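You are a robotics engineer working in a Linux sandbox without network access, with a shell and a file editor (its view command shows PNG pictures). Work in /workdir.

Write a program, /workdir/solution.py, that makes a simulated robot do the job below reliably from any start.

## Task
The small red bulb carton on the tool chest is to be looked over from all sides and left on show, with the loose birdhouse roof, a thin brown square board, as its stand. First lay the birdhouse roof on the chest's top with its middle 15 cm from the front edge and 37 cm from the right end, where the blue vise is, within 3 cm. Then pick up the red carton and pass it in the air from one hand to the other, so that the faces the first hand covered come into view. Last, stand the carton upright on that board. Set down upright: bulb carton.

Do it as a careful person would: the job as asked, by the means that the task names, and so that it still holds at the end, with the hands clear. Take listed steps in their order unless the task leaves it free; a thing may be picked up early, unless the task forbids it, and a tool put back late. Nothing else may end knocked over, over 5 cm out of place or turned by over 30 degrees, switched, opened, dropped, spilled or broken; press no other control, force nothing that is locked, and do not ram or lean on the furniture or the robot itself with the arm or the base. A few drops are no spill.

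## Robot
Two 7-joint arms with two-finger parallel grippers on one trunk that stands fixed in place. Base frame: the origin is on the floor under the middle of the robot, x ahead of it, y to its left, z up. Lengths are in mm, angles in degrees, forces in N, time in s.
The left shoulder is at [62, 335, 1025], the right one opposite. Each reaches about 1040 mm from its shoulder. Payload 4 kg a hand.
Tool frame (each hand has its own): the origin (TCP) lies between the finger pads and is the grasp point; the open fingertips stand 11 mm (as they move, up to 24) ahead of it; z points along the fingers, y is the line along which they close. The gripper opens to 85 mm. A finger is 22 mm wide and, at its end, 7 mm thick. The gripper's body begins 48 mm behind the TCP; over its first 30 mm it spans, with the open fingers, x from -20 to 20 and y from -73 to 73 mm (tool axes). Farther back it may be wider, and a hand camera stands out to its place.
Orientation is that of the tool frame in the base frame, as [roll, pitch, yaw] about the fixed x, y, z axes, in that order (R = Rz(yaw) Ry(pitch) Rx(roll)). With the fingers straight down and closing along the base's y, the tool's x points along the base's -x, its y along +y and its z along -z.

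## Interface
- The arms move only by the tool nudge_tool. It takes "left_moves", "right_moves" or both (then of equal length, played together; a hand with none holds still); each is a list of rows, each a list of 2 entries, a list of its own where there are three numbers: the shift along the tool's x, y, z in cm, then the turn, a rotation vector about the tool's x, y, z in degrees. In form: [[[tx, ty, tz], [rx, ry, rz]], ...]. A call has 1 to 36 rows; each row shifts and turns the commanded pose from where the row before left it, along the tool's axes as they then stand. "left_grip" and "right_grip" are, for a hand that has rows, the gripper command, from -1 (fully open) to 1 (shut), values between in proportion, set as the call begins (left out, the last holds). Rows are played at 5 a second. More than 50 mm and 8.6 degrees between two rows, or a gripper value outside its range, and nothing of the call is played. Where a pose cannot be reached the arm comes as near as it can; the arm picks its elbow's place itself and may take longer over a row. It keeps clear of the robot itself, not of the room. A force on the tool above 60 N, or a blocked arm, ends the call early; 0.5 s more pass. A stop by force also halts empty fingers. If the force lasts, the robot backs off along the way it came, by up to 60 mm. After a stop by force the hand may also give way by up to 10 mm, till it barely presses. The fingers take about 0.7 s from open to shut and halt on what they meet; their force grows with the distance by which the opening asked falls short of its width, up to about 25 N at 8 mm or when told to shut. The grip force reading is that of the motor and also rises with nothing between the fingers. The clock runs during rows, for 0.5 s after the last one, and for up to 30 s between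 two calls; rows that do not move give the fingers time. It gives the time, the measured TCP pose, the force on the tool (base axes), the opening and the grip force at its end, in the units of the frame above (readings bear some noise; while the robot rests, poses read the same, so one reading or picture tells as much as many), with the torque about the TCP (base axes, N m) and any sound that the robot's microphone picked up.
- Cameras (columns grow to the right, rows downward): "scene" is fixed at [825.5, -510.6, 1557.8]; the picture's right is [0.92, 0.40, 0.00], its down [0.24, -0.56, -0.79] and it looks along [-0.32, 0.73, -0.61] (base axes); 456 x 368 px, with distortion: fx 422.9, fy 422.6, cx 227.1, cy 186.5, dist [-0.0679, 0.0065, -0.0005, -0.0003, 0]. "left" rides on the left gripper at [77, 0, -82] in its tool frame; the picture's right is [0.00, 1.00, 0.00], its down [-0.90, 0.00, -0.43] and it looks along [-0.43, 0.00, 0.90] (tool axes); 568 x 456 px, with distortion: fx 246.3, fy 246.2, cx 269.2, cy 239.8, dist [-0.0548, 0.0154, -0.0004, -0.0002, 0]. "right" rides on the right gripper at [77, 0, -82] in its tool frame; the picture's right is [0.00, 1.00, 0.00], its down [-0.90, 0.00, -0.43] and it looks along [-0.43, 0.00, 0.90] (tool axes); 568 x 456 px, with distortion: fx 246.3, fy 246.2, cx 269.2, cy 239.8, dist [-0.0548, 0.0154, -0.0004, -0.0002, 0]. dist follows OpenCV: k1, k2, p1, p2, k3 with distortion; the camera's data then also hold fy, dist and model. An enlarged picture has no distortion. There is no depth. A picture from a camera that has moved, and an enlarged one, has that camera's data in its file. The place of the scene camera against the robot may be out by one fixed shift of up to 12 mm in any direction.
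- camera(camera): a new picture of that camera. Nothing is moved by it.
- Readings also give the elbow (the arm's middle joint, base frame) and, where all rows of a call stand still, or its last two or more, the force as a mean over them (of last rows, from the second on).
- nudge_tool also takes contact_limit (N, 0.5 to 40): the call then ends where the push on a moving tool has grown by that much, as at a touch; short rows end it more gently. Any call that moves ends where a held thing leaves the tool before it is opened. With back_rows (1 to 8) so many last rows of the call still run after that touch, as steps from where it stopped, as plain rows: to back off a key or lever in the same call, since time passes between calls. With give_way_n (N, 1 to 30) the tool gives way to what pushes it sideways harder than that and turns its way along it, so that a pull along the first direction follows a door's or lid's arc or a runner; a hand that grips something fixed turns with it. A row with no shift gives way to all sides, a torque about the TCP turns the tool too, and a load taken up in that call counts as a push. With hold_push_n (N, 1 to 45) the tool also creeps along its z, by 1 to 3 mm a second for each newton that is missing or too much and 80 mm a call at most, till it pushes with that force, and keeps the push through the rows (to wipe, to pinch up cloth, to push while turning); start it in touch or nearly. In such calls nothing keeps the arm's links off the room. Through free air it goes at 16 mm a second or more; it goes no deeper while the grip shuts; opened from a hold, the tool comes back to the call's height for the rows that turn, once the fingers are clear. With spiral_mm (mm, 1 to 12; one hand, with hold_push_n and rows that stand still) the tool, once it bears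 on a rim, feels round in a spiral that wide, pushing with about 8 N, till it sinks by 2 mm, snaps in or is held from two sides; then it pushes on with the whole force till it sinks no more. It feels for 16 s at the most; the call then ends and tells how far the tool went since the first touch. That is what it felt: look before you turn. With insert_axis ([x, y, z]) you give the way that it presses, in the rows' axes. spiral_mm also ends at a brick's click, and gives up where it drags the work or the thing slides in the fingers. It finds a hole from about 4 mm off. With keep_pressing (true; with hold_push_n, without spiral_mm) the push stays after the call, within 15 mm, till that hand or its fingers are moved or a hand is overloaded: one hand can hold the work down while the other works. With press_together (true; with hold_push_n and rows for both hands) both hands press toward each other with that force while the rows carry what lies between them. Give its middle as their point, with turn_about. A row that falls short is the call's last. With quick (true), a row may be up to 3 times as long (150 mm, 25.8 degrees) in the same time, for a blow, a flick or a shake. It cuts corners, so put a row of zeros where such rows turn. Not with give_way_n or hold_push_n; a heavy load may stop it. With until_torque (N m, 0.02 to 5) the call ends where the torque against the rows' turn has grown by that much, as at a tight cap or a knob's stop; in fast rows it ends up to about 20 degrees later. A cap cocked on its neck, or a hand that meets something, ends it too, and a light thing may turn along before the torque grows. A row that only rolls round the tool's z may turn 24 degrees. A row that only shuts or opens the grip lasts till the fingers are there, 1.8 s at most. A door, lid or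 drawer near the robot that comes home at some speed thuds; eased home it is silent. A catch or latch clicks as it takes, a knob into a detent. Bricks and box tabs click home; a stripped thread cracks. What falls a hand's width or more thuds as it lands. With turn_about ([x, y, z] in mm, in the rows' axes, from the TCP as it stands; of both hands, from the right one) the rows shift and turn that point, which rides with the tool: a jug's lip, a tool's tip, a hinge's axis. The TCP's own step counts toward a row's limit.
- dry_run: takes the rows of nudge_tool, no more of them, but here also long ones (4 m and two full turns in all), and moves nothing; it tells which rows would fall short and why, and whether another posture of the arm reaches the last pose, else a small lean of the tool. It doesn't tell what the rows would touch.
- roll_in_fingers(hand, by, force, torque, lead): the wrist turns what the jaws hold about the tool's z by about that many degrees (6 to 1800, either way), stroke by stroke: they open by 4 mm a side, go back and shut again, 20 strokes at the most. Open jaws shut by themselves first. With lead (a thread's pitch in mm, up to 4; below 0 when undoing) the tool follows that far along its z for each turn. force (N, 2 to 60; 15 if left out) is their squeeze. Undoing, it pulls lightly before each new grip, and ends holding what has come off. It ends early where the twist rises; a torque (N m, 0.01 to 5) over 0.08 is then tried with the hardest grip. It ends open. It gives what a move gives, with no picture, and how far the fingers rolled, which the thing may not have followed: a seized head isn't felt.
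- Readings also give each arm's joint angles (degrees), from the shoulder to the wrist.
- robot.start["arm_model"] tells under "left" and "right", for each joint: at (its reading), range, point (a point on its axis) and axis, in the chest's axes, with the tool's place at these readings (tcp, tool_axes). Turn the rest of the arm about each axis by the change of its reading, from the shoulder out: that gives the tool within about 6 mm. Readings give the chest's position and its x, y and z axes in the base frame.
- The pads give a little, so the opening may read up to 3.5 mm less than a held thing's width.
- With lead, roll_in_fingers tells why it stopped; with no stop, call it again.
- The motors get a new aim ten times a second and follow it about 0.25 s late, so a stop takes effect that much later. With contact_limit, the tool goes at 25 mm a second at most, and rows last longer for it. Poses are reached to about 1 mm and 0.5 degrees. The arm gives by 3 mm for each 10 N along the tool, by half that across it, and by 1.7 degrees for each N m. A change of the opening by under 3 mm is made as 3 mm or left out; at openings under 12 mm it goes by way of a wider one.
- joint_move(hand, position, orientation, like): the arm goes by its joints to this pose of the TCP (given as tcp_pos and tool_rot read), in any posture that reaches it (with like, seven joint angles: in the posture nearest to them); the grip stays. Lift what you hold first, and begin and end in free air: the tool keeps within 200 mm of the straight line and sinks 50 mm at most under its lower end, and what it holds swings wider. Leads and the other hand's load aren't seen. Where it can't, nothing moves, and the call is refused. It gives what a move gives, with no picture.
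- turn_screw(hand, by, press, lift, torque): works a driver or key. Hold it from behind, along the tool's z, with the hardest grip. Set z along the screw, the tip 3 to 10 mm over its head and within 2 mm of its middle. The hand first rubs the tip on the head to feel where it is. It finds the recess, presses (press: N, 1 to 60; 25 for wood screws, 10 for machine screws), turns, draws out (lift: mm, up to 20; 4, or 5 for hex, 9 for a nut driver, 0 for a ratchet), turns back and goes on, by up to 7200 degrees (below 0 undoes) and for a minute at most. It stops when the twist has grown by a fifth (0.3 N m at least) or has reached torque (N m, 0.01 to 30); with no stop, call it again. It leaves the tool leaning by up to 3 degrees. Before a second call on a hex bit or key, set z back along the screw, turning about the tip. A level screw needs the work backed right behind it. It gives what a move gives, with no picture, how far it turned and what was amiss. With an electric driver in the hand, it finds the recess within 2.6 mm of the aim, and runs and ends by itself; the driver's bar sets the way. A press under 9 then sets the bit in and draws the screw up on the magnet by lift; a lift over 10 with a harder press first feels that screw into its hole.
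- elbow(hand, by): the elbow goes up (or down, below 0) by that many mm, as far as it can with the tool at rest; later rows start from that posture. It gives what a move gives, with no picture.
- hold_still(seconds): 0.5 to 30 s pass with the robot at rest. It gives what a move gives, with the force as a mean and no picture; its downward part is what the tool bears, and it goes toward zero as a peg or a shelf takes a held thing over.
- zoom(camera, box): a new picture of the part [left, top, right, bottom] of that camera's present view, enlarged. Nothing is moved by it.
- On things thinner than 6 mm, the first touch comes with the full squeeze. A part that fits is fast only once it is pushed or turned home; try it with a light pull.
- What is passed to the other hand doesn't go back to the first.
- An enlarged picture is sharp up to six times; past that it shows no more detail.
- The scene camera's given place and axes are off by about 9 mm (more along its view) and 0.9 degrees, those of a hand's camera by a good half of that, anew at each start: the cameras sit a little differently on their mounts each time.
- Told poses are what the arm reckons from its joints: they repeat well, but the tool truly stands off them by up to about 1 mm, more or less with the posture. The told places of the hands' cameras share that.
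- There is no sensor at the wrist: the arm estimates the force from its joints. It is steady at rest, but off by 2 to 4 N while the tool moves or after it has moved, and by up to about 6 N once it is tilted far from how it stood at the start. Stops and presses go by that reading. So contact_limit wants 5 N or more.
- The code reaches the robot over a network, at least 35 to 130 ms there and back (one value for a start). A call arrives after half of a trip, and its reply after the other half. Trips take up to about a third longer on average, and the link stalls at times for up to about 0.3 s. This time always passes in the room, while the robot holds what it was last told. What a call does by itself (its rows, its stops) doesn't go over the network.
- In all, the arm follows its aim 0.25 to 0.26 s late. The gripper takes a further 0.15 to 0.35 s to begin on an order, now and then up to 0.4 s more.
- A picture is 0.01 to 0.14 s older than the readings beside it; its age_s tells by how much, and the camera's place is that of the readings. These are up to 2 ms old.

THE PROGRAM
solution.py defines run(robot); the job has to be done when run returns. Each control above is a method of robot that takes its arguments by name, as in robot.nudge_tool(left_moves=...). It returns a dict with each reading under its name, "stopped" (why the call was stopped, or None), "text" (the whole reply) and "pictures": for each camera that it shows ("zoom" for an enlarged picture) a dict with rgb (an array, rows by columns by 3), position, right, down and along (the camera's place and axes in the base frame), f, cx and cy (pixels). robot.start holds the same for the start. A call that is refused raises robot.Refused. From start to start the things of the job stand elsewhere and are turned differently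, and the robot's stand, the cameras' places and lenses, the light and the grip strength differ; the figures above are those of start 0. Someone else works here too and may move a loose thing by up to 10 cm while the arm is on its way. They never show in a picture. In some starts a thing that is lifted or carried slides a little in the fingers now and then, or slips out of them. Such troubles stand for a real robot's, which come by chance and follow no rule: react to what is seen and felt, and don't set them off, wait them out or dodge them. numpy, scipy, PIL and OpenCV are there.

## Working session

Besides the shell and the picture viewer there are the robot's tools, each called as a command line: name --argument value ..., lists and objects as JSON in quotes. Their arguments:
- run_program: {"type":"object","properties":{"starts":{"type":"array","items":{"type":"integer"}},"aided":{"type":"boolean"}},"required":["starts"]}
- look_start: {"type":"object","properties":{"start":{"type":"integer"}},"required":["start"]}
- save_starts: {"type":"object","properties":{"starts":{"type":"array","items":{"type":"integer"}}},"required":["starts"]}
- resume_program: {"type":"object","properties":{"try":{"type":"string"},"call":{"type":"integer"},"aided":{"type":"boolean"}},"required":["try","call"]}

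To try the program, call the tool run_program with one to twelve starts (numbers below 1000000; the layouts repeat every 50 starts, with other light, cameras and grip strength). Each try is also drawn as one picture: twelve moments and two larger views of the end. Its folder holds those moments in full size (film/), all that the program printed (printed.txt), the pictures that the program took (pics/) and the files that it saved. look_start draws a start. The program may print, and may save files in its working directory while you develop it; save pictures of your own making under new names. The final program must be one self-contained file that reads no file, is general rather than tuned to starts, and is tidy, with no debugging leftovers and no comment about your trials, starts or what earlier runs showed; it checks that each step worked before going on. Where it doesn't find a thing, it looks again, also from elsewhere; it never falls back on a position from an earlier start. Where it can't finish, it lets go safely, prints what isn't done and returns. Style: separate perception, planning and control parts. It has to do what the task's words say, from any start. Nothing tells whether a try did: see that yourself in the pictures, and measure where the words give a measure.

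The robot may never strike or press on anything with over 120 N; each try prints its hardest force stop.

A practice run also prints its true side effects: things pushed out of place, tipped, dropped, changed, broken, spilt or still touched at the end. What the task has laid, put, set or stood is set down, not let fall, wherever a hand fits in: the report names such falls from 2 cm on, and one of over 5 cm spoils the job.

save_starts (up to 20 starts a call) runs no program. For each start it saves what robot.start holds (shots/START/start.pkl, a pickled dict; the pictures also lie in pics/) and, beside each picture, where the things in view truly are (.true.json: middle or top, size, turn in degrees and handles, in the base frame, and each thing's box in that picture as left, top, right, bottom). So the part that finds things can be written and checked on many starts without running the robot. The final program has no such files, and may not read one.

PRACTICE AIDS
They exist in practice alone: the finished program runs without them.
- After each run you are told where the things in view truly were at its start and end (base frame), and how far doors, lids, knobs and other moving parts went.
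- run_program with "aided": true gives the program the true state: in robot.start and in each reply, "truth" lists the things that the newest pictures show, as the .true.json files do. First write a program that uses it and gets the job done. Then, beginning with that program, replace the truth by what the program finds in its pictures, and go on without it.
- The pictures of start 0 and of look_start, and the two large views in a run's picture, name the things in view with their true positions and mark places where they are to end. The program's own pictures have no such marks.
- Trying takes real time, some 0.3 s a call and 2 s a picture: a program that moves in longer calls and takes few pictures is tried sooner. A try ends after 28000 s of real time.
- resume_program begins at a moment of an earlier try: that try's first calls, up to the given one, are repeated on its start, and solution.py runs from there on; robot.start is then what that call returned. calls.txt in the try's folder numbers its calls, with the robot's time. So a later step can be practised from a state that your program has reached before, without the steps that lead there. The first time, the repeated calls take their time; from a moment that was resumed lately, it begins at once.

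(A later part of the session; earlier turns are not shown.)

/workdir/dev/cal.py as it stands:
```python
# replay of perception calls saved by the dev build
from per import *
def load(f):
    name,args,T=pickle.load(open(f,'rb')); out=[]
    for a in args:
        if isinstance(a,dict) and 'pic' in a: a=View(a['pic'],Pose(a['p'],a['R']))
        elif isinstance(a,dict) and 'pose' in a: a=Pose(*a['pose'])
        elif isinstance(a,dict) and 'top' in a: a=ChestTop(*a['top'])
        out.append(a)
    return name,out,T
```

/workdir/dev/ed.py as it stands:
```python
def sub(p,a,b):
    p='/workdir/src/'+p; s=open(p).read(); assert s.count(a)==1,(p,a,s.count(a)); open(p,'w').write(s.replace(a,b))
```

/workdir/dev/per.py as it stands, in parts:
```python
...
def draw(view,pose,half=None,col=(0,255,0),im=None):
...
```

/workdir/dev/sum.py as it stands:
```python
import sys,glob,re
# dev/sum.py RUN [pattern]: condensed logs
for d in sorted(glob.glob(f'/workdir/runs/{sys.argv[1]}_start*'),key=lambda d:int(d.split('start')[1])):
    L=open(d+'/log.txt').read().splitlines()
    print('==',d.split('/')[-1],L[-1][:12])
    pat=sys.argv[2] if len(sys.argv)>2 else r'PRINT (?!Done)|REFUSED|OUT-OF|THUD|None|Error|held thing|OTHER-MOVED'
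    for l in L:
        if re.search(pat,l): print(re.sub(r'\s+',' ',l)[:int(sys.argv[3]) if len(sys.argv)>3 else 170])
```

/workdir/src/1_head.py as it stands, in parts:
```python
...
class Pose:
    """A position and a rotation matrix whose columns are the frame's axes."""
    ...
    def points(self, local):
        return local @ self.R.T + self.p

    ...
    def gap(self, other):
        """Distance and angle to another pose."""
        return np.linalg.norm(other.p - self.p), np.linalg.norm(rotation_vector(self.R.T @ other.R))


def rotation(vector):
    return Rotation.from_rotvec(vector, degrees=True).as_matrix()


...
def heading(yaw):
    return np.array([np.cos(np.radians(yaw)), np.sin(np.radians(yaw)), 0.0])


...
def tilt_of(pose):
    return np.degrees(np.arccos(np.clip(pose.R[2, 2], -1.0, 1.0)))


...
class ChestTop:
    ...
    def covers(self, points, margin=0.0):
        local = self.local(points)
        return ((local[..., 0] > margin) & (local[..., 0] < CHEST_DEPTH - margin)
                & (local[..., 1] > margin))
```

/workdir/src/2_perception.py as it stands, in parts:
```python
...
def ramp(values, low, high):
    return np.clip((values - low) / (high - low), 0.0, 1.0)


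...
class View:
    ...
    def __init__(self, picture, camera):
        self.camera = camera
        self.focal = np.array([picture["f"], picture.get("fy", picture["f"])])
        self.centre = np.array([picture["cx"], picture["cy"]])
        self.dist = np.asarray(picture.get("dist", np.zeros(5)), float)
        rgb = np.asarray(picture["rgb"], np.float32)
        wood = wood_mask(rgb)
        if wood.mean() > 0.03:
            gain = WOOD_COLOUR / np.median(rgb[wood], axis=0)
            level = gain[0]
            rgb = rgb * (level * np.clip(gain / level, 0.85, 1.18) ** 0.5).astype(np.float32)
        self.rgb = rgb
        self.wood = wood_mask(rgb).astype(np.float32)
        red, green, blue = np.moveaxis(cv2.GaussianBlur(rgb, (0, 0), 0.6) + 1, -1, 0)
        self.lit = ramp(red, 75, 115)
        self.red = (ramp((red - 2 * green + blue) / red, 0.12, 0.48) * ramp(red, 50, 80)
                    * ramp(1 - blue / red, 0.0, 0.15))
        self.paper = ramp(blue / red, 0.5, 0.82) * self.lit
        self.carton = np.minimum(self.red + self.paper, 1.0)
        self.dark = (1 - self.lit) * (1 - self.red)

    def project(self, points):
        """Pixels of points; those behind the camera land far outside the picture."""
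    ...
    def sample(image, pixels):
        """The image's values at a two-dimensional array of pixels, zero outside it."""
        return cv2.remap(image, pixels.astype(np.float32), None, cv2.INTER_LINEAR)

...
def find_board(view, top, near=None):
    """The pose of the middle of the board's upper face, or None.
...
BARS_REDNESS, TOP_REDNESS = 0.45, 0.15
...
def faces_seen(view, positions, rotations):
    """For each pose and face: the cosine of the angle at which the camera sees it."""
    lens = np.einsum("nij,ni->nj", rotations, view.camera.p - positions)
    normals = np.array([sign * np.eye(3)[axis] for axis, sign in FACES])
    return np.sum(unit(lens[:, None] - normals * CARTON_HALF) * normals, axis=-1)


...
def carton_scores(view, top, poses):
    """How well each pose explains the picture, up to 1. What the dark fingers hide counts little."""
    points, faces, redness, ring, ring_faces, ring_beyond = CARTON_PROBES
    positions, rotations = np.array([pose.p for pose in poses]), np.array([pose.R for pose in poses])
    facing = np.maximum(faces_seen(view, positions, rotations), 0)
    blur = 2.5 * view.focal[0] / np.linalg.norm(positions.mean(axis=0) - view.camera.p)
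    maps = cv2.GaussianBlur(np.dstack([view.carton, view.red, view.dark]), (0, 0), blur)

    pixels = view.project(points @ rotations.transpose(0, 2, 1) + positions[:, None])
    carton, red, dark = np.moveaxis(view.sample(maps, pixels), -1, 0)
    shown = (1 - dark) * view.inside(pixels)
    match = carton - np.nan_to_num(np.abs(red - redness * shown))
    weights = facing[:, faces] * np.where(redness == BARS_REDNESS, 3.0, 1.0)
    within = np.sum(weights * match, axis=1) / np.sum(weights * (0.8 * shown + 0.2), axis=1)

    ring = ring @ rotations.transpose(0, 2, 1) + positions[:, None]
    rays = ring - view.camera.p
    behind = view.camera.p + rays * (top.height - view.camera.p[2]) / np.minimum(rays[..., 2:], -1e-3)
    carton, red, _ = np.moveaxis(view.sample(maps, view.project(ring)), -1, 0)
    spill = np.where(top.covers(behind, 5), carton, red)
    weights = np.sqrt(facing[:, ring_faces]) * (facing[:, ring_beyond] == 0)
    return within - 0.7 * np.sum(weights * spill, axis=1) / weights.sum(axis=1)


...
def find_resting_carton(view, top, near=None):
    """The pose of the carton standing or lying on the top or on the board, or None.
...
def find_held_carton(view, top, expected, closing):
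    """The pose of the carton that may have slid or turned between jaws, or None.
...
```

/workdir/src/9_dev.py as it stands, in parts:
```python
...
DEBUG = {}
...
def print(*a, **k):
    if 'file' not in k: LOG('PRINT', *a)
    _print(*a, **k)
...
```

run_program --starts '[3,5,7,8,9,10,11,12]' --aided true

```text
start 3: the program ran to its end; ended at 129 s after 91 calls; force stops 0; side effects: none; picture: runs/017_start3/film.png
truly, at the start (base frame, mm): birdhouse roof middle [784.0, -36.0, 935.0], turned -75.0 degrees; tool chest top top [805.0, 480.0, 930.0], turned -90.0 degrees; bulb box middle [898.0, 542.0, 985.0], turned 52.0 degrees; bench vise screw middle [540.0, -355.0, 1003.0], turned to 3780.0 degrees (shut 0.0, open 7200.0); bench vise jaw middle [647.0, -380.0, 1009.0], slid to 42.0 (shut 0.0, open 80.0)
truly, at the end (base frame, mm): birdhouse roof middle [724.0, -136.0, 935.0], turned -75.0 degrees; tool chest top top [805.0, 480.0, 930.0], turned -90.0 degrees; bulb box middle [724.0, -138.0, 996.0], turned -90.0 degrees; bench vise screw middle [540.0, -355.0, 1003.0], turned to 3780.0 degrees (shut 0.0, open 7200.0); bench vise jaw middle [647.0, -380.0, 1009.0], slid to 42.0 (shut 0.0, open 80.0); marker middle [973.0, -78.0, 1000.0], turned -14.0 degrees; pencil middle [973.0, -54.0, 1000.0], turned -47.0 degrees; pen cup middle [985.0, -66.0, 980.0], turned 0.0 degrees; marker middle [997.0, -78.0, 1000.0], turned -2.0 degrees; marker middle [997.0, -54.0, 1000.0], turned -60.0 degrees; yard tool battery middle [938.0, -395.0, 1074.0], turned 0.0 degrees; big battery charger middle [938.0, -395.0, 975.0], turned 0.0 degrees
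truly, parts that move: bench vise screw turns from 0 (shut) to 7200 (open) degrees: 3780 at the start, 3780 to 3780 on the way, 3780 at the end; bench vise jaw slides from 0 (shut) to 80 (open) mm: 42 at the start, 42 to 42 on the way, 42 at the end; tool chest key turns from 0 (shut) to 90 (open) degrees: -0 at the start, -0 to -0 on the way, -0 at the end; top wide chest drawer slides from 0 (shut) to 340 (open) mm: 0 at the start, 0 to 0 on the way, 0 at the end; fourth wide chest drawer slides from 0 (shut) to 340 (open) mm: 0 at the start, 0 to 0 on the way, 0 at the end; power station switch turns from 0 (shut) to 50 (open) degrees: 50 at the start, 50 to 50 on the way, 50 at the end
Done: the carton stands on the birdhouse roof.

start 5: the program ran to its end; ended at 126 s after 92 calls; force stops 0; side effects: none; picture: runs/017_start5/film.png
truly, at the start (base frame, mm): birdhouse roof middle [702.0, 167.0, 935.0], turned -144.0 degrees; bulb box middle [590.0, 393.0, 985.0], turned 16.0 degrees; bench vise screw middle [490.0, -305.0, 1003.0], turned to 3780.0 degrees (shut 0.0, open 7200.0); bench vise jaw middle [597.0, -330.0, 1009.0], slid to 42.0 (shut 0.0, open 80.0); tool chest key middle [532.0, 400.0, 879.0], turned to -0.0 degrees (shut 0.0, open 90.0)
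truly, at the end (base frame, mm): birdhouse roof middle [678.0, -89.0, 935.0], turned -145.0 degrees; tool chest top top [755.0, 530.0, 930.0], turned -90.0 degrees; bulb box middle [677.0, -88.0, 996.0], turned -89.0 degrees; bench vise screw middle [490.0, -305.0, 1003.0], turned to 3780.0 degrees (shut 0.0, open 7200.0); bench vise jaw middle [597.0, -330.0, 1009.0], slid to 42.0 (shut 0.0, open 80.0); marker middle [877.0, -132.0, 1000.0], turned -34.0 degrees; pencil middle [877.0, -108.0, 1000.0], turned -36.0 degrees; marker middle [901.0, -108.0, 1000.0], turned -31.0 degrees; pen cup middle [889.0, -120.0, 980.0], turned 0.0 degrees; marker middle [901.0, -132.0, 1000.0], turned 1.0 degrees; tool chest key middle [532.0, 400.0, 879.0], turned to -0.0 degrees (shut 0.0, open 90.0); yard tool battery middle [888.0, -345.0, 1074.0], turned 0.0 degrees; big battery charger middle [888.0, -345.0, 975.0], turned 0.0 degrees
truly, parts that move: bench vise screw turns from 0 (shut) to 7200 (open) degrees: 3780 at the start, 3780 to 3780 on the way, 3780 at the end; bench vise jaw slides from 0 (shut) to 80 (open) mm: 42 at the start, 42 to 42 on the way, 42 at the end; tool chest key turns from 0 (shut) to 90 (open) degrees: -0 at the start, -0 to -0 on the way, -0 at the end; top wide chest drawer slides from 0 (shut) to 340 (open) mm: 0 at the start, 0 to 0 on the way, 0 at the end; fourth wide chest drawer slides from 0 (shut) to 340 (open) mm: 0 at the start, 0 to 0 on the way, 0 at the end; third wide chest drawer slides from 0 (shut) to 340 (open) mm: 0 at the start, 0 to 0 on the way, 0 at the end; power station switch turns from 0 (shut) to 50 (open) degrees: 50 at the start, 50 to 50 on the way, 50 at the end
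Done: the carton stands on the birdhouse roof.

start 7: the program ran to its end; ended at 132 s after 95 calls; force stops 0; side effects: none; picture: runs/017_start7/film.png
truly, at the start (base frame, mm): birdhouse roof middle [811.0, 67.0, 935.0], turned 8.0 degrees; tool chest top top [805.0, 580.0, 930.0], turned -90.0 degrees; bulb box middle [737.0, 323.0, 985.0], turned -73.0 degrees; bench vise screw middle [540.0, -255.0, 1003.0], turned to 3780.0 degrees (shut 0.0, open 7200.0); bench vise jaw middle [647.0, -280.0, 1009.0], slid to 42.0 (shut 0.0, open 80.0)
truly, at the end (base frame, mm): birdhouse roof middle [719.0, -35.0, 935.0], turned 7.0 degrees; tool chest top top [805.0, 580.0, 930.0], turned -90.0 degrees; bulb box middle [722.0, -37.0, 996.0], turned -180.0 degrees; bench vise screw middle [540.0, -255.0, 1003.0], turned to 3780.0 degrees (shut 0.0, open 7200.0); bench vise jaw middle [647.0, -280.0, 1009.0], slid to 42.0 (shut 0.0, open 80.0); pencil middle [973.0, -125.0, 1000.0], turned -39.0 degrees; marker middle [973.0, -149.0, 1000.0], turned -25.0 degrees; marker middle [997.0, -125.0, 1000.0], turned -45.0 degrees; pen cup middle [985.0, -137.0, 980.0], turned 0.0 degrees; marker middle [997.0, -149.0, 1000.0], turned -67.0 degrees; yard tool battery middle [938.0, -295.0, 1074.0], turned 0.0 degrees; big battery charger middle [938.0, -295.0, 975.0], turned 0.0 degrees
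truly, parts that move: bench vise screw turns from 0 (shut) to 7200 (open) degrees: 3780 at the start, 3780 to 3780 on the way, 3780 at the end; bench vise jaw slides from 0 (shut) to 80 (open) mm: 42 at the start, 42 to 42 on the way, 42 at the end; tool chest key turns from 0 (shut) to 90 (open) degrees: -0 at the start, -0 to -0 on the way, -0 at the end; top wide chest drawer slides from 0 (shut) to 340 (open) mm: 0 at the start, 0 to 0 on the way, 0 at the end; power station switch turns from 0 (shut) to 50 (open) degrees: 50 at the start, 50 to 50 on the way, 50 at the end; fourth wide chest drawer slides from 0 (shut) to 340 (open) mm: 0 at the start, 0 to 0 on the way, 0 at the end; third wide chest drawer slides from 0 (shut) to 340 (open) mm: 0 at the start, 0 to 0 on the way, 0 at the end
Done: the carton stands on the birdhouse roof.

start 8: the program ran to its end; ended at 124 s after 90 calls; force stops 0; side effects: none; picture: runs/017_start8/film.png
truly, at the start (base frame, mm): birdhouse roof middle [679.0, 3.0, 935.0], turned -151.0 degrees; tool chest top top [755.0, 530.0, 930.0], turned -90.0 degrees; bulb box middle [587.0, 441.0, 985.0], turned -70.0 degrees; bench vise screw middle [490.0, -305.0, 1003.0], turned to 3780.0 degrees (shut 0.0, open 7200.0); bench vise jaw middle [597.0, -330.0, 1009.0], slid to 42.0 (shut 0.0, open 80.0); tool chest key middle [532.0, 400.0, 879.0], turned to -0.0 degrees (shut 0.0, open 90.0)
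truly, at the end (base frame, mm): birdhouse roof middle [671.0, -89.0, 935.0], turned -151.0 degrees; tool chest top top [755.0, 530.0, 930.0], turned -90.0 degrees; bulb box middle [672.0, -87.0, 996.0], turned -180.0 degrees; bench vise screw middle [490.0, -305.0, 1003.0], turned to 3780.0 degrees (shut 0.0, open 7200.0); bench vise jaw middle [597.0, -330.0, 1009.0], slid to 42.0 (shut 0.0, open 80.0); tool chest key middle [532.0, 400.0, 879.0], turned to -0.0 degrees (shut 0.0, open 90.0); pencil middle [923.0, -156.0, 1000.0], turned -48.0 degrees; marker middle [923.0, -180.0, 1000.0], turned -25.0 degrees; marker middle [947.0, -156.0, 1000.0], turned -45.0 degrees; pen cup middle [935.0, -168.0, 980.0], turned 0.0 degrees; marker middle [947.0, -180.0, 1000.0], turned -37.0 degrees; yard tool battery middle [888.0, -345.0, 1074.0], turned 0.0 degrees; big battery charger middle [888.0, -345.0, 975.0], turned 0.0 degrees
truly, parts that move: bench vise screw turns from 0 (shut) to 7200 (open) degrees: 3780 at the start, 3780 to 3780 on the way, 3780 at the end; bench vise jaw slides from 0 (shut) to 80 (open) mm: 42 at the start, 42 to 42 on the way, 42 at the end; tool chest key turns from 0 (shut) to 90 (open) degrees: -0 at the start, -0 to -0 on the way, -0 at the end; top wide chest drawer slides from 0 (shut) to 340 (open) mm: 0 at the start, 0 to 0 on the way, 0 at the end; fourth wide chest drawer slides from 0 (shut) to 340 (open) mm: 0 at the start, 0 to 0 on the way, 0 at the end; third wide chest drawer slides from 0 (shut) to 340 (open) mm: 0 at the start, 0 to 0 on the way, 0 at the end; power station switch turns from 0 (shut) to 50 (open) degrees: 50 at the start, 50 to 50 on the way, 50 at the end
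Done: the carton stands on the birdhouse roof.

start 9: the program ran to its end; ended at 127 s after 95 calls; force stops 0; side effects: none; picture: runs/017_start9/film.png
truly, at the start (base frame, mm): birdhouse roof middle [775.0, 136.0, 935.0], turned 78.0 degrees; tool chest top top [805.0, 580.0, 930.0], turned -90.0 degrees; bulb box middle [734.0, 494.0, 985.0], turned 163.0 degrees; bench vise screw middle [540.0, -255.0, 1003.0], turned to 3780.0 degrees (shut 0.0, open 7200.0); bench vise jaw middle [647.0, -280.0, 1009.0], slid to 42.0 (shut 0.0, open 80.0)
truly, at the end (base frame, mm): birdhouse roof middle [718.0, -37.0, 935.0], turned 77.0 degrees; tool chest top top [805.0, 580.0, 930.0], turned -90.0 degrees; bulb box middle [720.0, -36.0, 996.0], turned 90.0 degrees; bench vise jaw middle [647.0, -280.0, 1009.0], slid to 42.0 (shut 0.0, open 80.0); pencil middle [973.0, -99.0, 1000.0], turned -41.0 degrees; marker middle [973.0, -123.0, 1000.0], turned -40.0 degrees; pen cup middle [985.0, -111.0, 980.0], turned 0.0 degrees; marker middle [997.0, -99.0, 1000.0], turned -35.0 degrees; marker middle [997.0, -123.0, 1000.0], turned -46.0 degrees; yard tool battery middle [938.0, -295.0, 1074.0], turned 0.0 degrees; big battery charger middle [938.0, -295.0, 975.0], turned 0.0 degrees
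truly, parts that move: bench vise screw turns from 0 (shut) to 7200 (open) degrees: 3780 at the start, 3780 to 3780 on the way, 3780 at the end; bench vise jaw slides from 0 (shut) to 80 (open) mm: 42 at the start, 42 to 42 on the way, 42 at the end; top wide chest drawer slides from 0 (shut) to 340 (open) mm: 0 at the start, 0 to 0 on the way, 0 at the end; tool chest key turns from 0 (shut) to 90 (open) degrees: -0 at the start, -0 to -0 on the way, -0 at the end; power station switch turns from 0 (shut) to 50 (open) degrees: 50 at the start, 50 to 50 on the way, 50 at the end; fourth wide chest drawer slides from 0 (shut) to 340 (open) mm: 0 at the start, 0 to 0 on the way, 0 at the end; third wide chest drawer slides from 0 (shut) to 340 (open) mm: 0 at the start, 0 to 0 on the way, 0 at the end
Done: the carton stands on the birdhouse roof.

start 10: the program ran to its end; ended at 298 s after 195 calls; force stops 0; side effects: none; picture: runs/017_start10/film.png
truly, at the start (base frame, mm): birdhouse roof middle [752.0, 118.0, 935.0], turned 2.0 degrees; tool chest top top [805.0, 530.0, 930.0], turned -90.0 degrees; bulb box middle [856.0, 397.0, 985.0], turned 52.0 degrees; bench vise screw middle [540.0, -305.0, 1003.0], turned to 3780.0 degrees (shut 0.0, open 7200.0); tool chest key middle [582.0, 400.0, 879.0], turned to -0.0 degrees (shut 0.0, open 90.0); bench vise jaw middle [647.0, -330.0, 1009.0], slid to 42.0 (shut 0.0, open 80.0)
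truly, at the end (base frame, mm): birdhouse roof middle [717.0, -83.0, 935.0], turned 1.0 degrees; tool chest top top [805.0, 530.0, 930.0], turned -90.0 degrees; bulb box middle [856.0, 397.0, 985.0], turned 52.0 degrees; bench vise screw middle [540.0, -305.0, 1003.0], turned to 3780.0 degrees (shut 0.0, open 7200.0); bench vise jaw middle [647.0, -330.0, 1009.0], slid to 42.0 (shut 0.0, open 80.0); marker middle [886.0, -132.0, 1000.0], turned -8.0 degrees; pencil middle [886.0, -108.0, 1000.0], turned -15.0 degrees; marker middle [910.0, -132.0, 1000.0], turned -59.0 degrees; marker middle [910.0, -108.0, 1000.0], turned -23.0 degrees; pen cup middle [898.0, -120.0, 980.0], turned 0.0 degrees; tool chest key middle [582.0, 400.0, 879.0], turned to -0.0 degrees (shut 0.0, open 90.0); top wide chest drawer middle [753.0, 403.0, 810.0], slid to 0.0 (shut 0.0, open 340.0); yard tool battery middle [938.0, -345.0, 1074.0], turned 0.0 degrees; big battery charger middle [938.0, -345.0, 975.0], turned 0.0 degrees
truly, parts that move: bench vise screw turns from 0 (shut) to 7200 (open) degrees: 3780 at the start, 3780 to 3780 on the way, 3780 at the end; tool chest key turns from 0 (shut) to 90 (open) degrees: -0 at the start, -0 to -0 on the way, -0 at the end; bench vise jaw slides from 0 (shut) to 80 (open) mm: 42 at the start, 42 to 42 on the way, 42 at the end; top wide chest drawer slides from 0 (shut) to 340 (open) mm: 0 at the start, 0 to 0 on the way, 0 at the end; fourth wide chest drawer slides from 0 (shut) to 340 (open) mm: 0 at the start, 0 to 0 on the way, 0 at the end
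Trying again: the carton is not where it was seen.
Trying again: the carton is not where it was seen.
Trying again: the carton is not where it was seen.
Trying again: the carton is not where it was seen.
Trying again: the carton is not where it was seen.
Trying again: the carton is not where it was seen.
Trying again: the carton is not where it was seen.
Trying again: the carton is not where it was seen.
Trying again: the carton is not where it was seen.
Trying again: the carton is not where it was seen.
Stopped: the carton is not where it was seen, after many setbacks. Not done: passing the carton from hand to hand; standing the carton on the birdhouse roof.

start 11: the program ran to its end; ended at 130 s after 95 calls; force stops 0; side effects: none; picture: runs/017_start11/film.png
truly, at the start (base frame, mm): birdhouse roof middle [708.0, 207.0, 935.0], turned 159.0 degrees; tool chest top top [805.0, 580.0, 930.0], turned -90.0 degrees; bulb box middle [753.0, 498.0, 985.0], turned 74.0 degrees; bench vise screw middle [540.0, -255.0, 1003.0], turned to 3780.0 degrees (shut 0.0, open 7200.0); bench vise jaw middle [647.0, -280.0, 1009.0], slid to 42.0 (shut 0.0, open 80.0); tool chest key middle [582.0, 450.0, 879.0], turned to -0.0 degrees (shut 0.0, open 90.0)
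truly, at the end (base frame, mm): birdhouse roof middle [723.0, -38.0, 935.0], turned 159.0 degrees; tool chest top top [805.0, 580.0, 930.0], turned -90.0 degrees; bulb box middle [725.0, -38.0, 996.0], turned 0.0 degrees; bench vise screw middle [540.0, -255.0, 1003.0], turned to 3780.0 degrees (shut 0.0, open 7200.0); bench vise jaw middle [647.0, -280.0, 1009.0], slid to 42.0 (shut 0.0, open 80.0); marker middle [886.0, -82.0, 1000.0], turned -8.0 degrees; pencil middle [886.0, -58.0, 1000.0], turned -15.0 degrees; marker middle [910.0, -58.0, 1000.0], turned -23.0 degrees; pen cup middle [898.0, -70.0, 980.0], turned 0.0 degrees; marker middle [910.0, -82.0, 1000.0], turned -59.0 degrees; yard tool battery middle [938.0, -295.0, 1074.0], turned 0.0 degrees; big battery charger middle [938.0, -295.0, 975.0], turned 0.0 degrees
truly, parts that move: bench vise screw turns from 0 (shut) to 7200 (open) degrees: 3780 at the start, 3780 to 3780 on the way, 3780 at the end; bench vise jaw slides from 0 (shut) to 80 (open) mm: 42 at the start, 42 to 42 on the way, 42 at the end; tool chest key turns from 0 (shut) to 90 (open) degrees: -0 at the start, -0 to -0 on the way, -0 at the end; top wide chest drawer slides from 0 (shut) to 340 (open) mm: 0 at the start, 0 to 0 on the way, 0 at the end; fourth wide chest drawer slides from 0 (shut) to 340 (open) mm: 0 at the start, 0 to 0 on the way, 0 at the end; third wide chest drawer slides from 0 (shut) to 340 (open) mm: 0 at the start, 0 to 0 on the way, 0 at the end; power station switch turns from 0 (shut) to 50 (open) degrees: 50 at the start, 50 to 50 on the way, 50 at the end
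Done: the carton stands on the birdhouse roof.

start 12: the program ran to its end; ended at 140 s after 101 calls; force stops 0; side effects: none; picture: runs/017_start12/film.png
truly, at the start (base frame, mm): birdhouse roof middle [806.0, -108.0, 935.0], turned -41.0 degrees; tool chest top top [805.0, 530.0, 930.0], turned -90.0 degrees; bulb box middle [734.0, 397.0, 985.0], turned 132.0 degrees; bench vise screw middle [540.0, -305.0, 1003.0], turned to 3780.0 degrees (shut 0.0, open 7200.0); tool chest key middle [582.0, 400.0, 879.0], turned to -0.0 degrees (shut 0.0, open 90.0); bench vise jaw middle [647.0, -330.0, 1009.0], slid to 42.0 (shut 0.0, open 80.0)
truly, at the end (base frame, mm): birdhouse roof middle [722.0, -85.0, 935.0], turned -41.0 degrees; tool chest top top [805.0, 530.0, 930.0], turned -90.0 degrees; bulb box middle [723.0, -88.0, 996.0], turned 1.0 degrees; bench vise screw middle [540.0, -305.0, 1003.0], turned to 3780.0 degrees (shut 0.0, open 7200.0); bench vise jaw middle [647.0, -330.0, 1009.0], slid to 42.0 (shut 0.0, open 80.0); pencil middle [973.0, -199.0, 1000.0], turned -37.0 degrees; marker middle [973.0, -223.0, 1000.0], turned -32.0 degrees; marker middle [997.0, -199.0, 1000.0], turned -42.0 degrees; pen cup middle [985.0, -211.0, 980.0], turned 0.0 degrees; yard tool battery middle [938.0, -345.0, 1074.0], turned 0.0 degrees; marker middle [997.0, -223.0, 1000.0], turned -46.0 degrees; big battery charger middle [938.0, -345.0, 975.0], turned 0.0 degrees
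truly, parts that move: bench vise screw turns from 0 (shut) to 7200 (open) degrees: 3780 at the start, 3780 to 3780 on the way, 3780 at the end; tool chest key turns from 0 (shut) to 90 (open) degrees: -0 at the start, -0 to -0 on the way, -0 at the end; bench vise jaw slides from 0 (shut) to 80 (open) mm: 42 at the start, 42 to 42 on the way, 42 at the end; top wide chest drawer slides from 0 (shut) to 340 (open) mm: 0 at the start, 0 to 0 on the way, 0 at the end; fourth wide chest drawer slides from 0 (shut) to 340 (open) mm: 0 at the start, 0 to 0 on the way, 0 at the end; third wide chest drawer slides from 0 (shut) to 340 (open) mm: 0 at the start, 0 to 0 on the way, 0 at the end; power station switch turns from 0 (shut) to 50 (open) degrees: 50 at the start, 50 to 50 on the way, 50 at the end
Done: the carton stands on the birdhouse roof.
```

```bash
cd /workdir; python3 dev/sum.py 017; cat > dev/t_bv.py <<'EOF'
# is the board seen from the legs of the carry?
from cal import *
import sys
for d in sorted(sum((glob.glob(f'/workdir/runs/{r}_start*') for r in sys.argv[1:]),[])):
    fb=sorted(glob.glob(d+'/c*find_board.pkl')); n,a,T=load(fb[-1]); near=a[2] if len(a)>2 else None
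    if near is None: continue
    out=[]
    for f in sorted(glob.glob(d+'/c*find_held_carton.pkl'))[2:]:
        n,a,T=load(f); b=find_board(a[0],a[1],near)
        out.append('%.2f/%s'%(DEBUG['board'],'-' if b is None else round(np.linalg.norm((b.p-T['birdhouse roof']['centre'])[:2]))))
    print(d.split('/')[-1],*out)
EOF
cd dev; python3 t_bv.py 016 017
```

```text
== 017_start3 [ 91  129.3]
== 017_start5 [ 92  126.1]
== 017_start7 [ 95  132.0]
[ 6 19.6] > find_mount None {} 0.0s
== 017_start8 [ 90  124.0]
== 017_start9 [ 95  127.3]
[ 6 19.4] > find_mount None {} 0.0s
== 017_start10 [195  297.9]
[ 43 70.2] > find_resting_carton None {'level': 0.69, 'merit': 0.69} 0.3s
[ 43 70.2] PRINT Trying again: the carton is not where it was seen.
[ 58 93.2] > find_resting_carton None {'level': 0.71, 'merit': 0.84} 0.2s
[ 58 93.2] PRINT Trying again: the carton is not where it was seen.
[ 73 114.0] > find_resting_carton None {'level': 0.72, 'merit': 0.72} 0.2s
[ 73 114.0] PRINT Trying again: the carton is not where it was seen.
[ 88 135.1] > find_resting_carton None {'level': 0.71, 'merit': 0.71} 0.3s
[ 88 135.1] PRINT Trying again: the carton is not where it was seen.
[103 156.9] > find_resting_carton None {'level': 0.7, 'merit': 0.7} 0.2s
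[103 156.9] PRINT Trying again: the carton is not where it was seen.
[118 179.2] > find_resting_carton None {'level': 0.69, 'merit': 0.84} 0.2s
[118 179.2] PRINT Trying again: the carton is not where it was seen.
[133 203.0] > find_resting_carton None {'level': 0.71, 'merit': 0.71} 0.3s
[133 203.0] PRINT Trying again: the carton is not where it was seen.
[148 227.1] > find_resting_carton None {'level': 0.72, 'merit': 0.72} 0.3s
[148 227.1] PRINT Trying again: the carton is not where it was seen.
[163 249.5] > find_resting_carton None {'level': 0.71, 'merit': 0.71} 0.3s
[163 249.5] PRINT Trying again: the carton is not where it was seen.
[178 272.0] > find_resting_carton None {'level': 0.73, 'merit': 0.73} 0.3s
[178 272.0] PRINT Trying again: the carton is not where it was seen.
[193 293.8] > find_resting_carton None {'level': 0.7, 'merit': 0.7} 0.3s
[193 293.8] PRINT Stopped: the carton is not where it was seen, after many setbacks. Not done: passing the carton from hand to hand; standing the carton on the birdhouse 
== 017_start11 [ 95  129.5]
[ 6 18.7] > find_mount None {} 0.0s
== 017_start12 [101  140.0]
016_start0 0.00/- 0.60/6 0.57/- 0.50/- 0.35/- 0.14/-
017_start11 0.00/- 0.69/5 0.75/5 0.65/5 0.64/7 0.16/-
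017_start12 0.00/- 0.71/4 0.70/4 0.72/3 0.67/4 0.09/-
017_start3 0.00/- 0.70/4 0.71/3 0.62/4 0.48/- 0.14/-
017_start5 0.00/- 0.52/- 0.45/- 0.39/- 0.22/- 0.23/-
017_start7 0.00/- 0.77/4 0.75/4 0.60/4 0.55/- 0.15/-
017_start8 0.00/- 0.74/7 0.72/8 0.61/8 0.52/- 0.15/-
017_start9 0.00/- 0.56/- 0.50/- 0.44/- 0.40/- 0.29/-
```

```bash
cd /workdir; sed -n '/^\[ 3[4-9]/,/^\[ 44/p' runs/017_start10/log.txt | sed 's/  */ /g' | cut -c1-170|head -14; cat dev/mont.py; cd dev; cat > /tmp/v.py <<'EOF'
import sys; sys.path.insert(0,'/workdir/dev')
from cal import *
from PIL import Image
ims=[]
for c in ('039','043'):
    n,a,T=load(f'/workdir/runs/017_start10/c{c}_find_resting_carton.pkl'); v=a[0]; t=T['bulb box']
    tp=Pose(np.array(t['centre'],float),rotation([0,0,t['yaw']]))
    print(carton_scores(v,a[1],[tp,Pose(tp.p,tp.R@rotation([0,0,90]))]))
    ims.append(np.hstack([draw(v,tp), (np.dstack([v.red,v.paper,v.dark])*255).astype(np.uint8)]))
Image.fromarray(np.vstack(ims)).save('/workdir/pics/t.png')
EOF
python3 /tmp/v.py
```

```text
[ 34 59.7] joint l 0 [ 539.2 360.4 1230.3] yaw 1 lean 40 op 85.3 0.1 F [ 3.2 -1.1 -0.3] j [ 4 -5 8 91 -2 54 4] 
[ 36 60.8] > find_resting_carton [861.1 396.9 987.8] err [ 5.1 -0.1 2.8] yaw -1.4 tilt 0.0/0 {'level': 1.08, 'merit': 1.08} 1.2s
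[ 37 63.7] nudge l 5 [ 711.4 386. 1148.2] yaw 5 lean 45 op 85.3 0.0 F [ 2.8 -2.1 0.9] j [-2 18 4 83 -3 35 3] 
[ 39 64.8] > find_resting_carton [859. 397. 986.] err [3. 0. 1.] yaw -1.2 tilt 0.1/0 {'level': 0.99, 'merit': 0.99} 0.9s
[ 40 67.9] nudge l 6 [ 803.5 443. 1141.2] yaw -39 lean 50 op 85.3 0.2 F [ 3. -3.3 1.5] j [-35 50 -34 38 -16 68 60] 
[ 41 69.1] nudge l 2 [ 820.9 427.6 1061.2] yaw -39 lean 50 op 85.3 0.0 F [ 3. -2.4 0.7] j [-36 53 -35 48 -17 57 65] 
[ 43 70.2] > find_resting_carton None {'level': 0.69, 'merit': 0.69} 0.3s
[ 43 70.2] PRINT Trying again: the carton is not where it was seen.
[ 44 72.0] nudge l 4 [ 773.5 465.9 1112. ] yaw -39 lean 50 op 85.3 0.1 F [ 3.1 -2.4 -0.4] j [-42 48 -37 49 -18 63 66] 
import sys,pickle,numpy as np
from PIL import Image,ImageDraw
def load(f):
    if f.endswith('.pkl'):
        p=pickle.load(open(f,'rb'))['pictures']; return Image.fromarray(list(p.values())[0]['rgb'])
    return Image.open(f).convert('RGB')
def mont(ims,cols,out,names=None,scale=1):
    ims=[Image.fromarray(i) if isinstance(i,np.ndarray) else i for i in ims]
    ims=[i.resize((int(i.size[0]*scale),int(i.size[1]*scale))) for i in ims]
    w=max(i.size[0] for i in ims);h=max(i.size[1] for i in ims)
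    M=Image.new('RGB',(w*cols,h*((len(ims)+cols-1)//cols)))
    for k,i in enumerate(ims):
        M.paste(i,((k%cols)*w,(k//cols)*h))
        if names: ImageDraw.Draw(M).text(((k%cols)*w+3,(k//cols)*h+3),str(names[k]),fill=(0,255,0))
    M.save(out)
if __name__=='__main__':
    fs=sys.argv[3:]; mont([load(f) for f in fs],int(sys.argv[1]),'/workdir/pics/t.png',[f[-22:] for f in fs],float(sys.argv[2]))
[ 0.4 -0.1]
[ 0.4 -0.1]
```

View /workdir/pics/t.png

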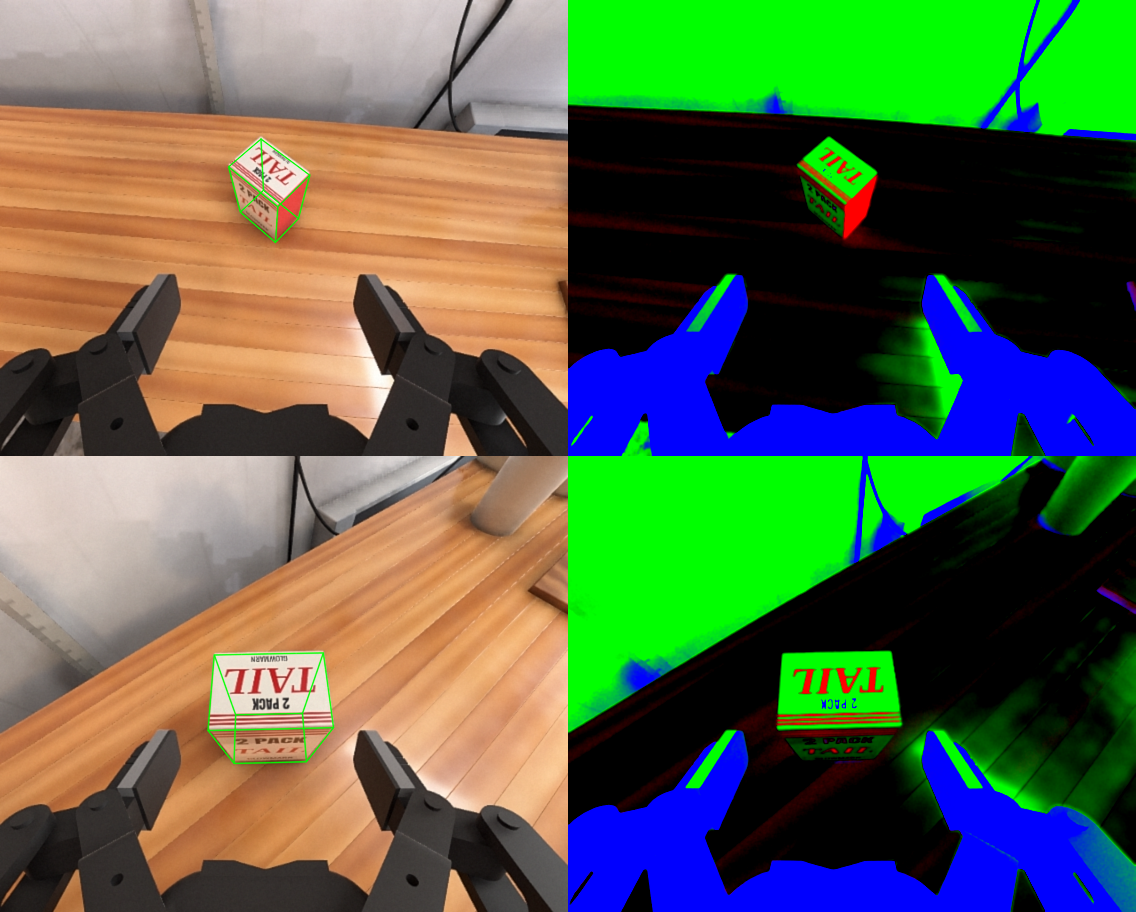

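```bash
cd /workdir/dev; cat > /tmp/v2.py <<'EOF'
import sys; sys.path.insert(0,'/workdir/dev')
from cal import *
import matplotlib; matplotlib.use('Agg'); import matplotlib.pyplot as plt
W=[];P=[]
for f in sorted(glob.glob('/workdir/runs/01[0267]_start*/c*_carton.pkl')):
    if 'start10' in f and int(f.split('/c')[-1][:3])>60: continue
    n,a,T=load(f); v=a[0]; t=T['bulb box']
    if t['tilt']>3: continue
    tp=Pose(np.array(t['centre'],float),rotation([0,0,t['yaw']]))
    fs=faces_seen(v,tp.p[None],tp.R[None])[0]
    for face,s in ((2,1),(3,-1)):
        if fs[face]>0.3:
            pts=np.array([[x,25*s,z] for x in range(-26,27,6) for z in (-46,-40,-34,-28,28,31)],float)
            px=v.project(tp.points(pts))[None]; c=v.sample(v.rgb,px)[0]; c=c[c[:,0]>90]
            P+=list(c[::3])
    ang=np.linspace(0,6.28,30); pts=np.array([[tp.p[0]+r*np.cos(b),tp.p[1]+r*np.sin(b),930] for b in ang for r in (70,110)])
    pts=pts[a[1].covers(pts,10)]
    c=v.sample(v.rgb,v.project(pts)[None])[0]; W+=list(c[c[:,0]>90][::2])
W=np.array(W);P=np.array(P)
fig,ax=plt.subplots(1,2,figsize=(13,5.5))
for X,c in ((W,'orange'),(P,'b')):
    ax[0].scatter(X[:,0],X[:,2]/X[:,0],s=2,c=c); ax[1].scatter(X[:,1]/X[:,0],X[:,2]/X[:,0],s=2,c=c)
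ax[0].grid();ax[1].grid();ax[0].set_ylim(.2,1.1);ax[1].set_ylim(.2,1.1);ax[1].set_xlim(.4,1.05);plt.tight_layout();plt.savefig('/workdir/pics/t.png',dpi=85)
EOF
python3 /tmp/v2.py
```

```text
Traceback (most recent call last):
  File "/tmp/v2.py", line 3, in <module>
    import matplotlib; matplotlib.use('Agg'); import matplotlib.pyplot as plt
    ^^^^^^^^^^^^^^^^^
ModuleNotFoundError: No module named 'matplotlib'
```

View /workdir/pics/t.png

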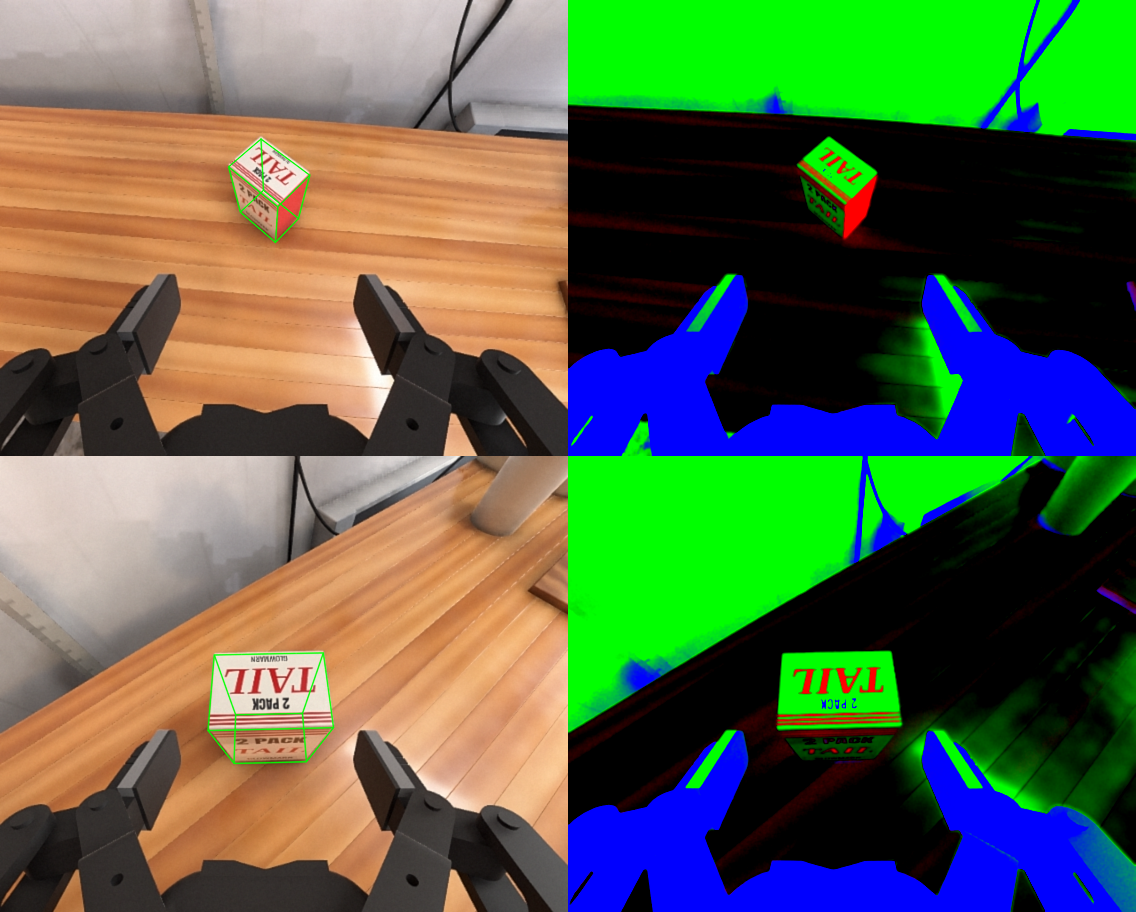

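```bash
cd /workdir/dev; python3 - <<'EOF'
s=open('/tmp/v2.py').read()
s=s.replace("import matplotlib; matplotlib.use('Agg'); import matplotlib.pyplot as plt\n","")
s=s[:s.index('fig,ax=')]+'''
pickle.dump((W,P),open('/tmp/wp.pkl','wb'))
im=np.full((480,700,3),255,np.uint8)
for r in range(100,280,20): cv2.line(im,(int((r-90)*3.6),0),(int((r-90)*3.6),479),(220,220,220)); cv2.putText(im,str(r),(int((r-90)*3.6),475),0,.4,(0,0,0))
for q in np.arange(.3,1.01,.1): cv2.line(im,(0,int(470-(q-.25)*600)),(699,int(470-(q-.25)*600)),(220,220,220)); cv2.putText(im,'%.1f'%q,(0,int(470-(q-.25)*600)),0,.4,(0,0,0))
for X,c in ((W,(0,140,255)),(P,(255,0,0))):
    for p in X: cv2.circle(im,(int((p[0]-90)*3.6),int(470-(p[2]/p[0]-.25)*600)),1,c,-1)
cv2.imwrite('/workdir/pics/t.png',im)
'''
open('/tmp/v2.py','w').write(s)
EOF
python3 /tmp/v2.py && echo ok
```

```text
ok
```

View /workdir/pics/t.png

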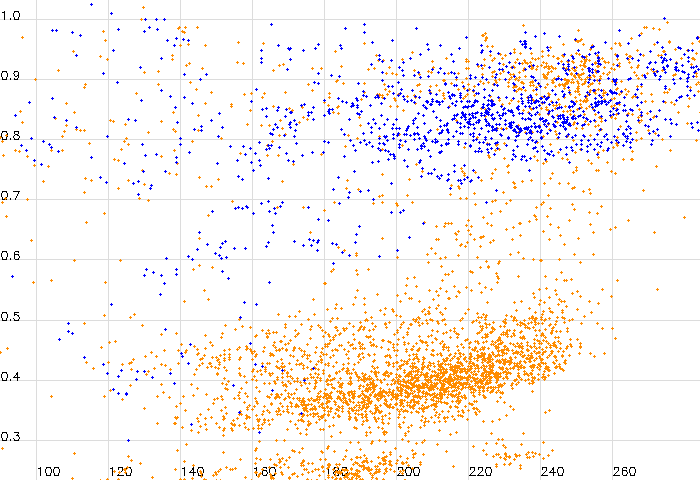

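```bash
cd /workdir/dev; nproc; cat > t_all.py <<'EOF'
# regression of the carton finders over saved calls
import os; os.environ['OMP_NUM_THREADS']=os.environ['OPENBLAS_NUM_THREADS']='1'
from cal import *
import sys, multiprocessing as mp
cv2.setNumThreads(1)
def one(f):
    name,a,T=load(f); t=T['bulb box']; near=None
    kind='held' if 'held' in name else 'rest'
    if kind=='rest':
        # near mode is not recorded: a camera closer than 200 mm means it was used
        if np.linalg.norm(a[0].camera.p-t['centre'])<215 and t['tilt']<3 and t['centre'][2]<990:
            kind='near'; near=Pose(np.array(t['centre'],float)+[3,-2,1],rotation([0,0,t['yaw']+2]))
    c=find_resting_carton(*a,near) if kind!='held' else find_held_carton(*a)
    return (f.split('runs/')[1][:17],kind,t['tilt']>45,DEBUG['merit'],np.nan if c is None else np.linalg.norm(c.p-t['centre']),np.nan if c is None else abs(tilt_of(c)-t['tilt']))
fs=sorted(sum((glob.glob(f'/workdir/runs/{r}_start*/c*_carton.pkl') for r in sys.argv[1:]),[]))
fs=[f for f in fs if not (('017_start10' in f and int(f.split('/c')[-1][:3])>60) or ('014_start1/' in f and int(f.split('/c')[-1][:3])>215))]
with mp.Pool(os.cpu_count()) as p: rows=p.map(one,fs)
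for k in ('rest','near','held'):
    for ly in (False,True):
        R=[r for r in rows if r[1]==k and r[2]==ly]
        if R: print(k,'lying' if ly else 'upright',len(R),'merit',np.percentile([r[3] for r in R],[0,5,20,50]).round(2).tolist(),'err',np.nanpercentile([r[4] for r in R],[50,90,100]),'tilt',np.nanpercentile([r[5] for r in R],[90,100]),'none',sum(np.isnan(r[4]) for r in R))
for r in sorted(rows,key=lambda r:r[3])[:6]+[r for r in rows if r[4]>8 or r[5]>5]: print('  ',r[0],r[1],'%.2f %.1f %.1f'%r[3:])
EOF
time python3 t_all.py 010 014 016 017
python3 - <<'EOF'
from ed import sub
sub('2_perception.py','''        self.paper = ramp(blue / red, 0.5, 0.82) * self.lit
''','''        # Paper in shadow takes on much of the wood's colour, while wood pales in bright light.
        self.paper = ramp(blue / red, 0.36 + 0.0006 * red, np.maximum(0.23 + 0.0025 * red, 0.58)) * self.lit
''')
EOF
time python3 t_all.py 010 014 016 017
```

```text
2
rest upright 65 merit [0.98, 0.99, 1.18, 1.28] err [ 3.2  6.  12.7] tilt [0.2 0.9] none 0
rest lying 14 merit [1.04, 1.16, 1.3, 1.34] err [3.8 6.4 7.8] tilt [0.1 0.1] none 0
near upright 21 merit [0.71, 0.73, 1.18, 1.27] err [1.5 3.5 6.3] tilt [0.2 0.3] none 2
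held upright 99 merit [0.99, 1.03, 1.06, 1.12] err [1.9 3.4 3.9] tilt [0.9 1. ] none 0
   017_start10/c058_ near 0.71 nan nan
   017_start10/c043_ near 0.73 nan nan
   014_start1/c036_f rest 0.98 2.6 0.1
   014_start27/c098_ rest 0.98 1.3 0.0
   017_start10/c039_ rest 0.99 3.2 0.1
   017_start10/c054_ rest 0.99 3.6 0.1
   010_start17/c034_ rest 1.22 8.3 0.0
   017_start3/c035_f rest 1.25 12.7 0.1
rest upright 65 merit [0.79, 1.1, 1.14, 1.23] err [ 3.8  6.5 11.2] tilt [0.2 1.8] none 1
rest lying 14 merit [1.12, 1.17, 1.31, 1.35] err [4.4 7.1 8.2] tilt [0.1 0.2] none 0
near upright 21 merit [0.86, 0.87, 1.2, 1.27] err [1.6 3.5 6.3] tilt [0.2 0.3] none 0
held upright 99 merit [0.98, 1.03, 1.05, 1.13] err [2.1 3.3 5. ] tilt [0.9 1.3] none 0
   014_start1/c197_f rest 0.79 nan nan
   017_start10/c043_ near 0.86 1.9 0.1
   017_start10/c058_ near 0.87 2.0 0.1
   017_start11/c077_ held 0.98 1.0 0.5
   017_start11/c086_ held 1.01 1.2 0.0
   017_start11/c074_ held 1.01 1.1 0.5
   010_start17/c034_ rest 1.21 8.7 0.0
   010_start17/c080_ rest 1.04 9.9 0.1
   010_start2/c041_f rest 1.22 9.6 0.1
   014_start1/c074_f rest 1.38 8.2 0.1
   014_start1/c166_f rest 1.13 11.2 0.0
real	1m13.264s
user	2m14.987s
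sys	0m7.648s

real	1m13.891s
user	2m16.935s
sys	0m6.920s
```

```bash
cd /workdir/dev; python3 - <<'EOF'
from ed import sub
sub('2_perception.py','''ramp(blue / red, 0.36 + 0.0006 * red, np.maximum(0.23 + 0.0025 * red, 0.58))''','''ramp(blue / red, 0.49, np.clip(0.0036 * red + 0.05, 0.62, 0.82))''')
sub('2_perception.py','''        # Paper in shadow takes on much of the wood's colour, while wood pales in bright light.
''','''        # Paper in shadow takes on much of the wood's colour.
''')
sub('2_perception.py','''    pixels = view.project(points @ rotations.transpose(0, 2, 1) + positions[:, None])
''','''    points = points @ rotations.transpose(0, 2, 1) + positions[:, None]
    pixels = view.project(points)
''')
sub('2_perception.py','''    weights = facing[:, faces] * np.where(redness == BARS_REDNESS, 3.0, 1.0)
''','''    weights = (facing[:, faces] * np.where(redness == BARS_REDNESS, 3.0, 1.0)
               / np.linalg.norm(points - view.camera.p, axis=-1) ** 3)
''')
EOF
time python3 t_all.py 010 014 016 017
cat > t_false.py <<'EOF'
# merit of a near-look when the carton has been moved away from the expected place
from cal import *
rng=np.random.default_rng(0); out=[]
for f in sorted(glob.glob('/workdir/runs/01[0467]_start*/c*_resting_carton.pkl')):
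    name,a,T=load(f); t=T['bulb box']
    if np.linalg.norm(a[0].camera.p-t['centre'])<215 and t['tilt']<3 and t['centre'][2]<990 and not ('start10' in f and int(f.split('/c')[-1][:3])>60):
        for d in (25,35,50,70,100):
          for k in range(2):
            near=Pose(np.array(t['centre'],float)+d*heading(rng.uniform(0,360)),rotation([0,0,t['yaw']+rng.uniform(-20,20)]))
            DEBUG.clear(); c=find_resting_carton(*a,near)
            if c is None or np.linalg.norm(c.p-t['centre'])>10: out.append((round(float(DEBUG['merit']),2),d,None if c is None else round(max(near.gap(c)))))
print(len(out),sorted(out,key=lambda o:-o[0])[:14])
EOF
python3 t_false.py
```

```text
rest upright 65 merit [0.76, 1.08, 1.18, 1.28] err [3.4 6.2 9.7] tilt [0.2 1.7] none 1
rest lying 14 merit [1.06, 1.16, 1.31, 1.36] err [4.  6.7 8.3] tilt [0.1 0.1] none 0
near upright 21 merit [0.78, 0.81, 1.22, 1.29] err [1.5 3.5 6.3] tilt [0.2 0.3] none 2
held upright 99 merit [1.0, 1.05, 1.08, 1.14] err [2.  3.4 4.9] tilt [0.8 1.2] none 0
   014_start1/c197_f rest 0.76 nan nan
   017_start10/c043_ near 0.78 nan nan
   017_start10/c058_ near 0.81 nan nan
   017_start11/c086_ held 1.00 0.9 0.4
   017_start11/c077_ held 1.01 0.9 0.2
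   017_start11/c074_ held 1.02 1.1 0.4
   010_start17/c034_ rest 1.21 8.9 0.0
   010_start17/c080_ rest 1.14 8.8 0.1
   010_start2/c041_f rest 1.22 8.2 0.1
   014_start1/c074_f rest 1.41 8.3 0.1
   014_start1/c166_f rest 1.21 9.5 0.0
   017_start3/c035_f rest 1.15 9.7 0.0
155 [(0.94, 70, 17), (0.94, 70, 15), (0.94, 70, 23), (0.81, 25, None), (0.81, 25, None), (0.76, 25, None), (0.75, 25, None), (0.59, 35, None), (0.53, 35, None), (0.53, 35, None), (0.51, 35, None), (0.43, 35, None), (0.42, 35, None), (0.42, 35, None)]
real	1m19.753s
user	2m26.613s
sys	0m6.705s
```

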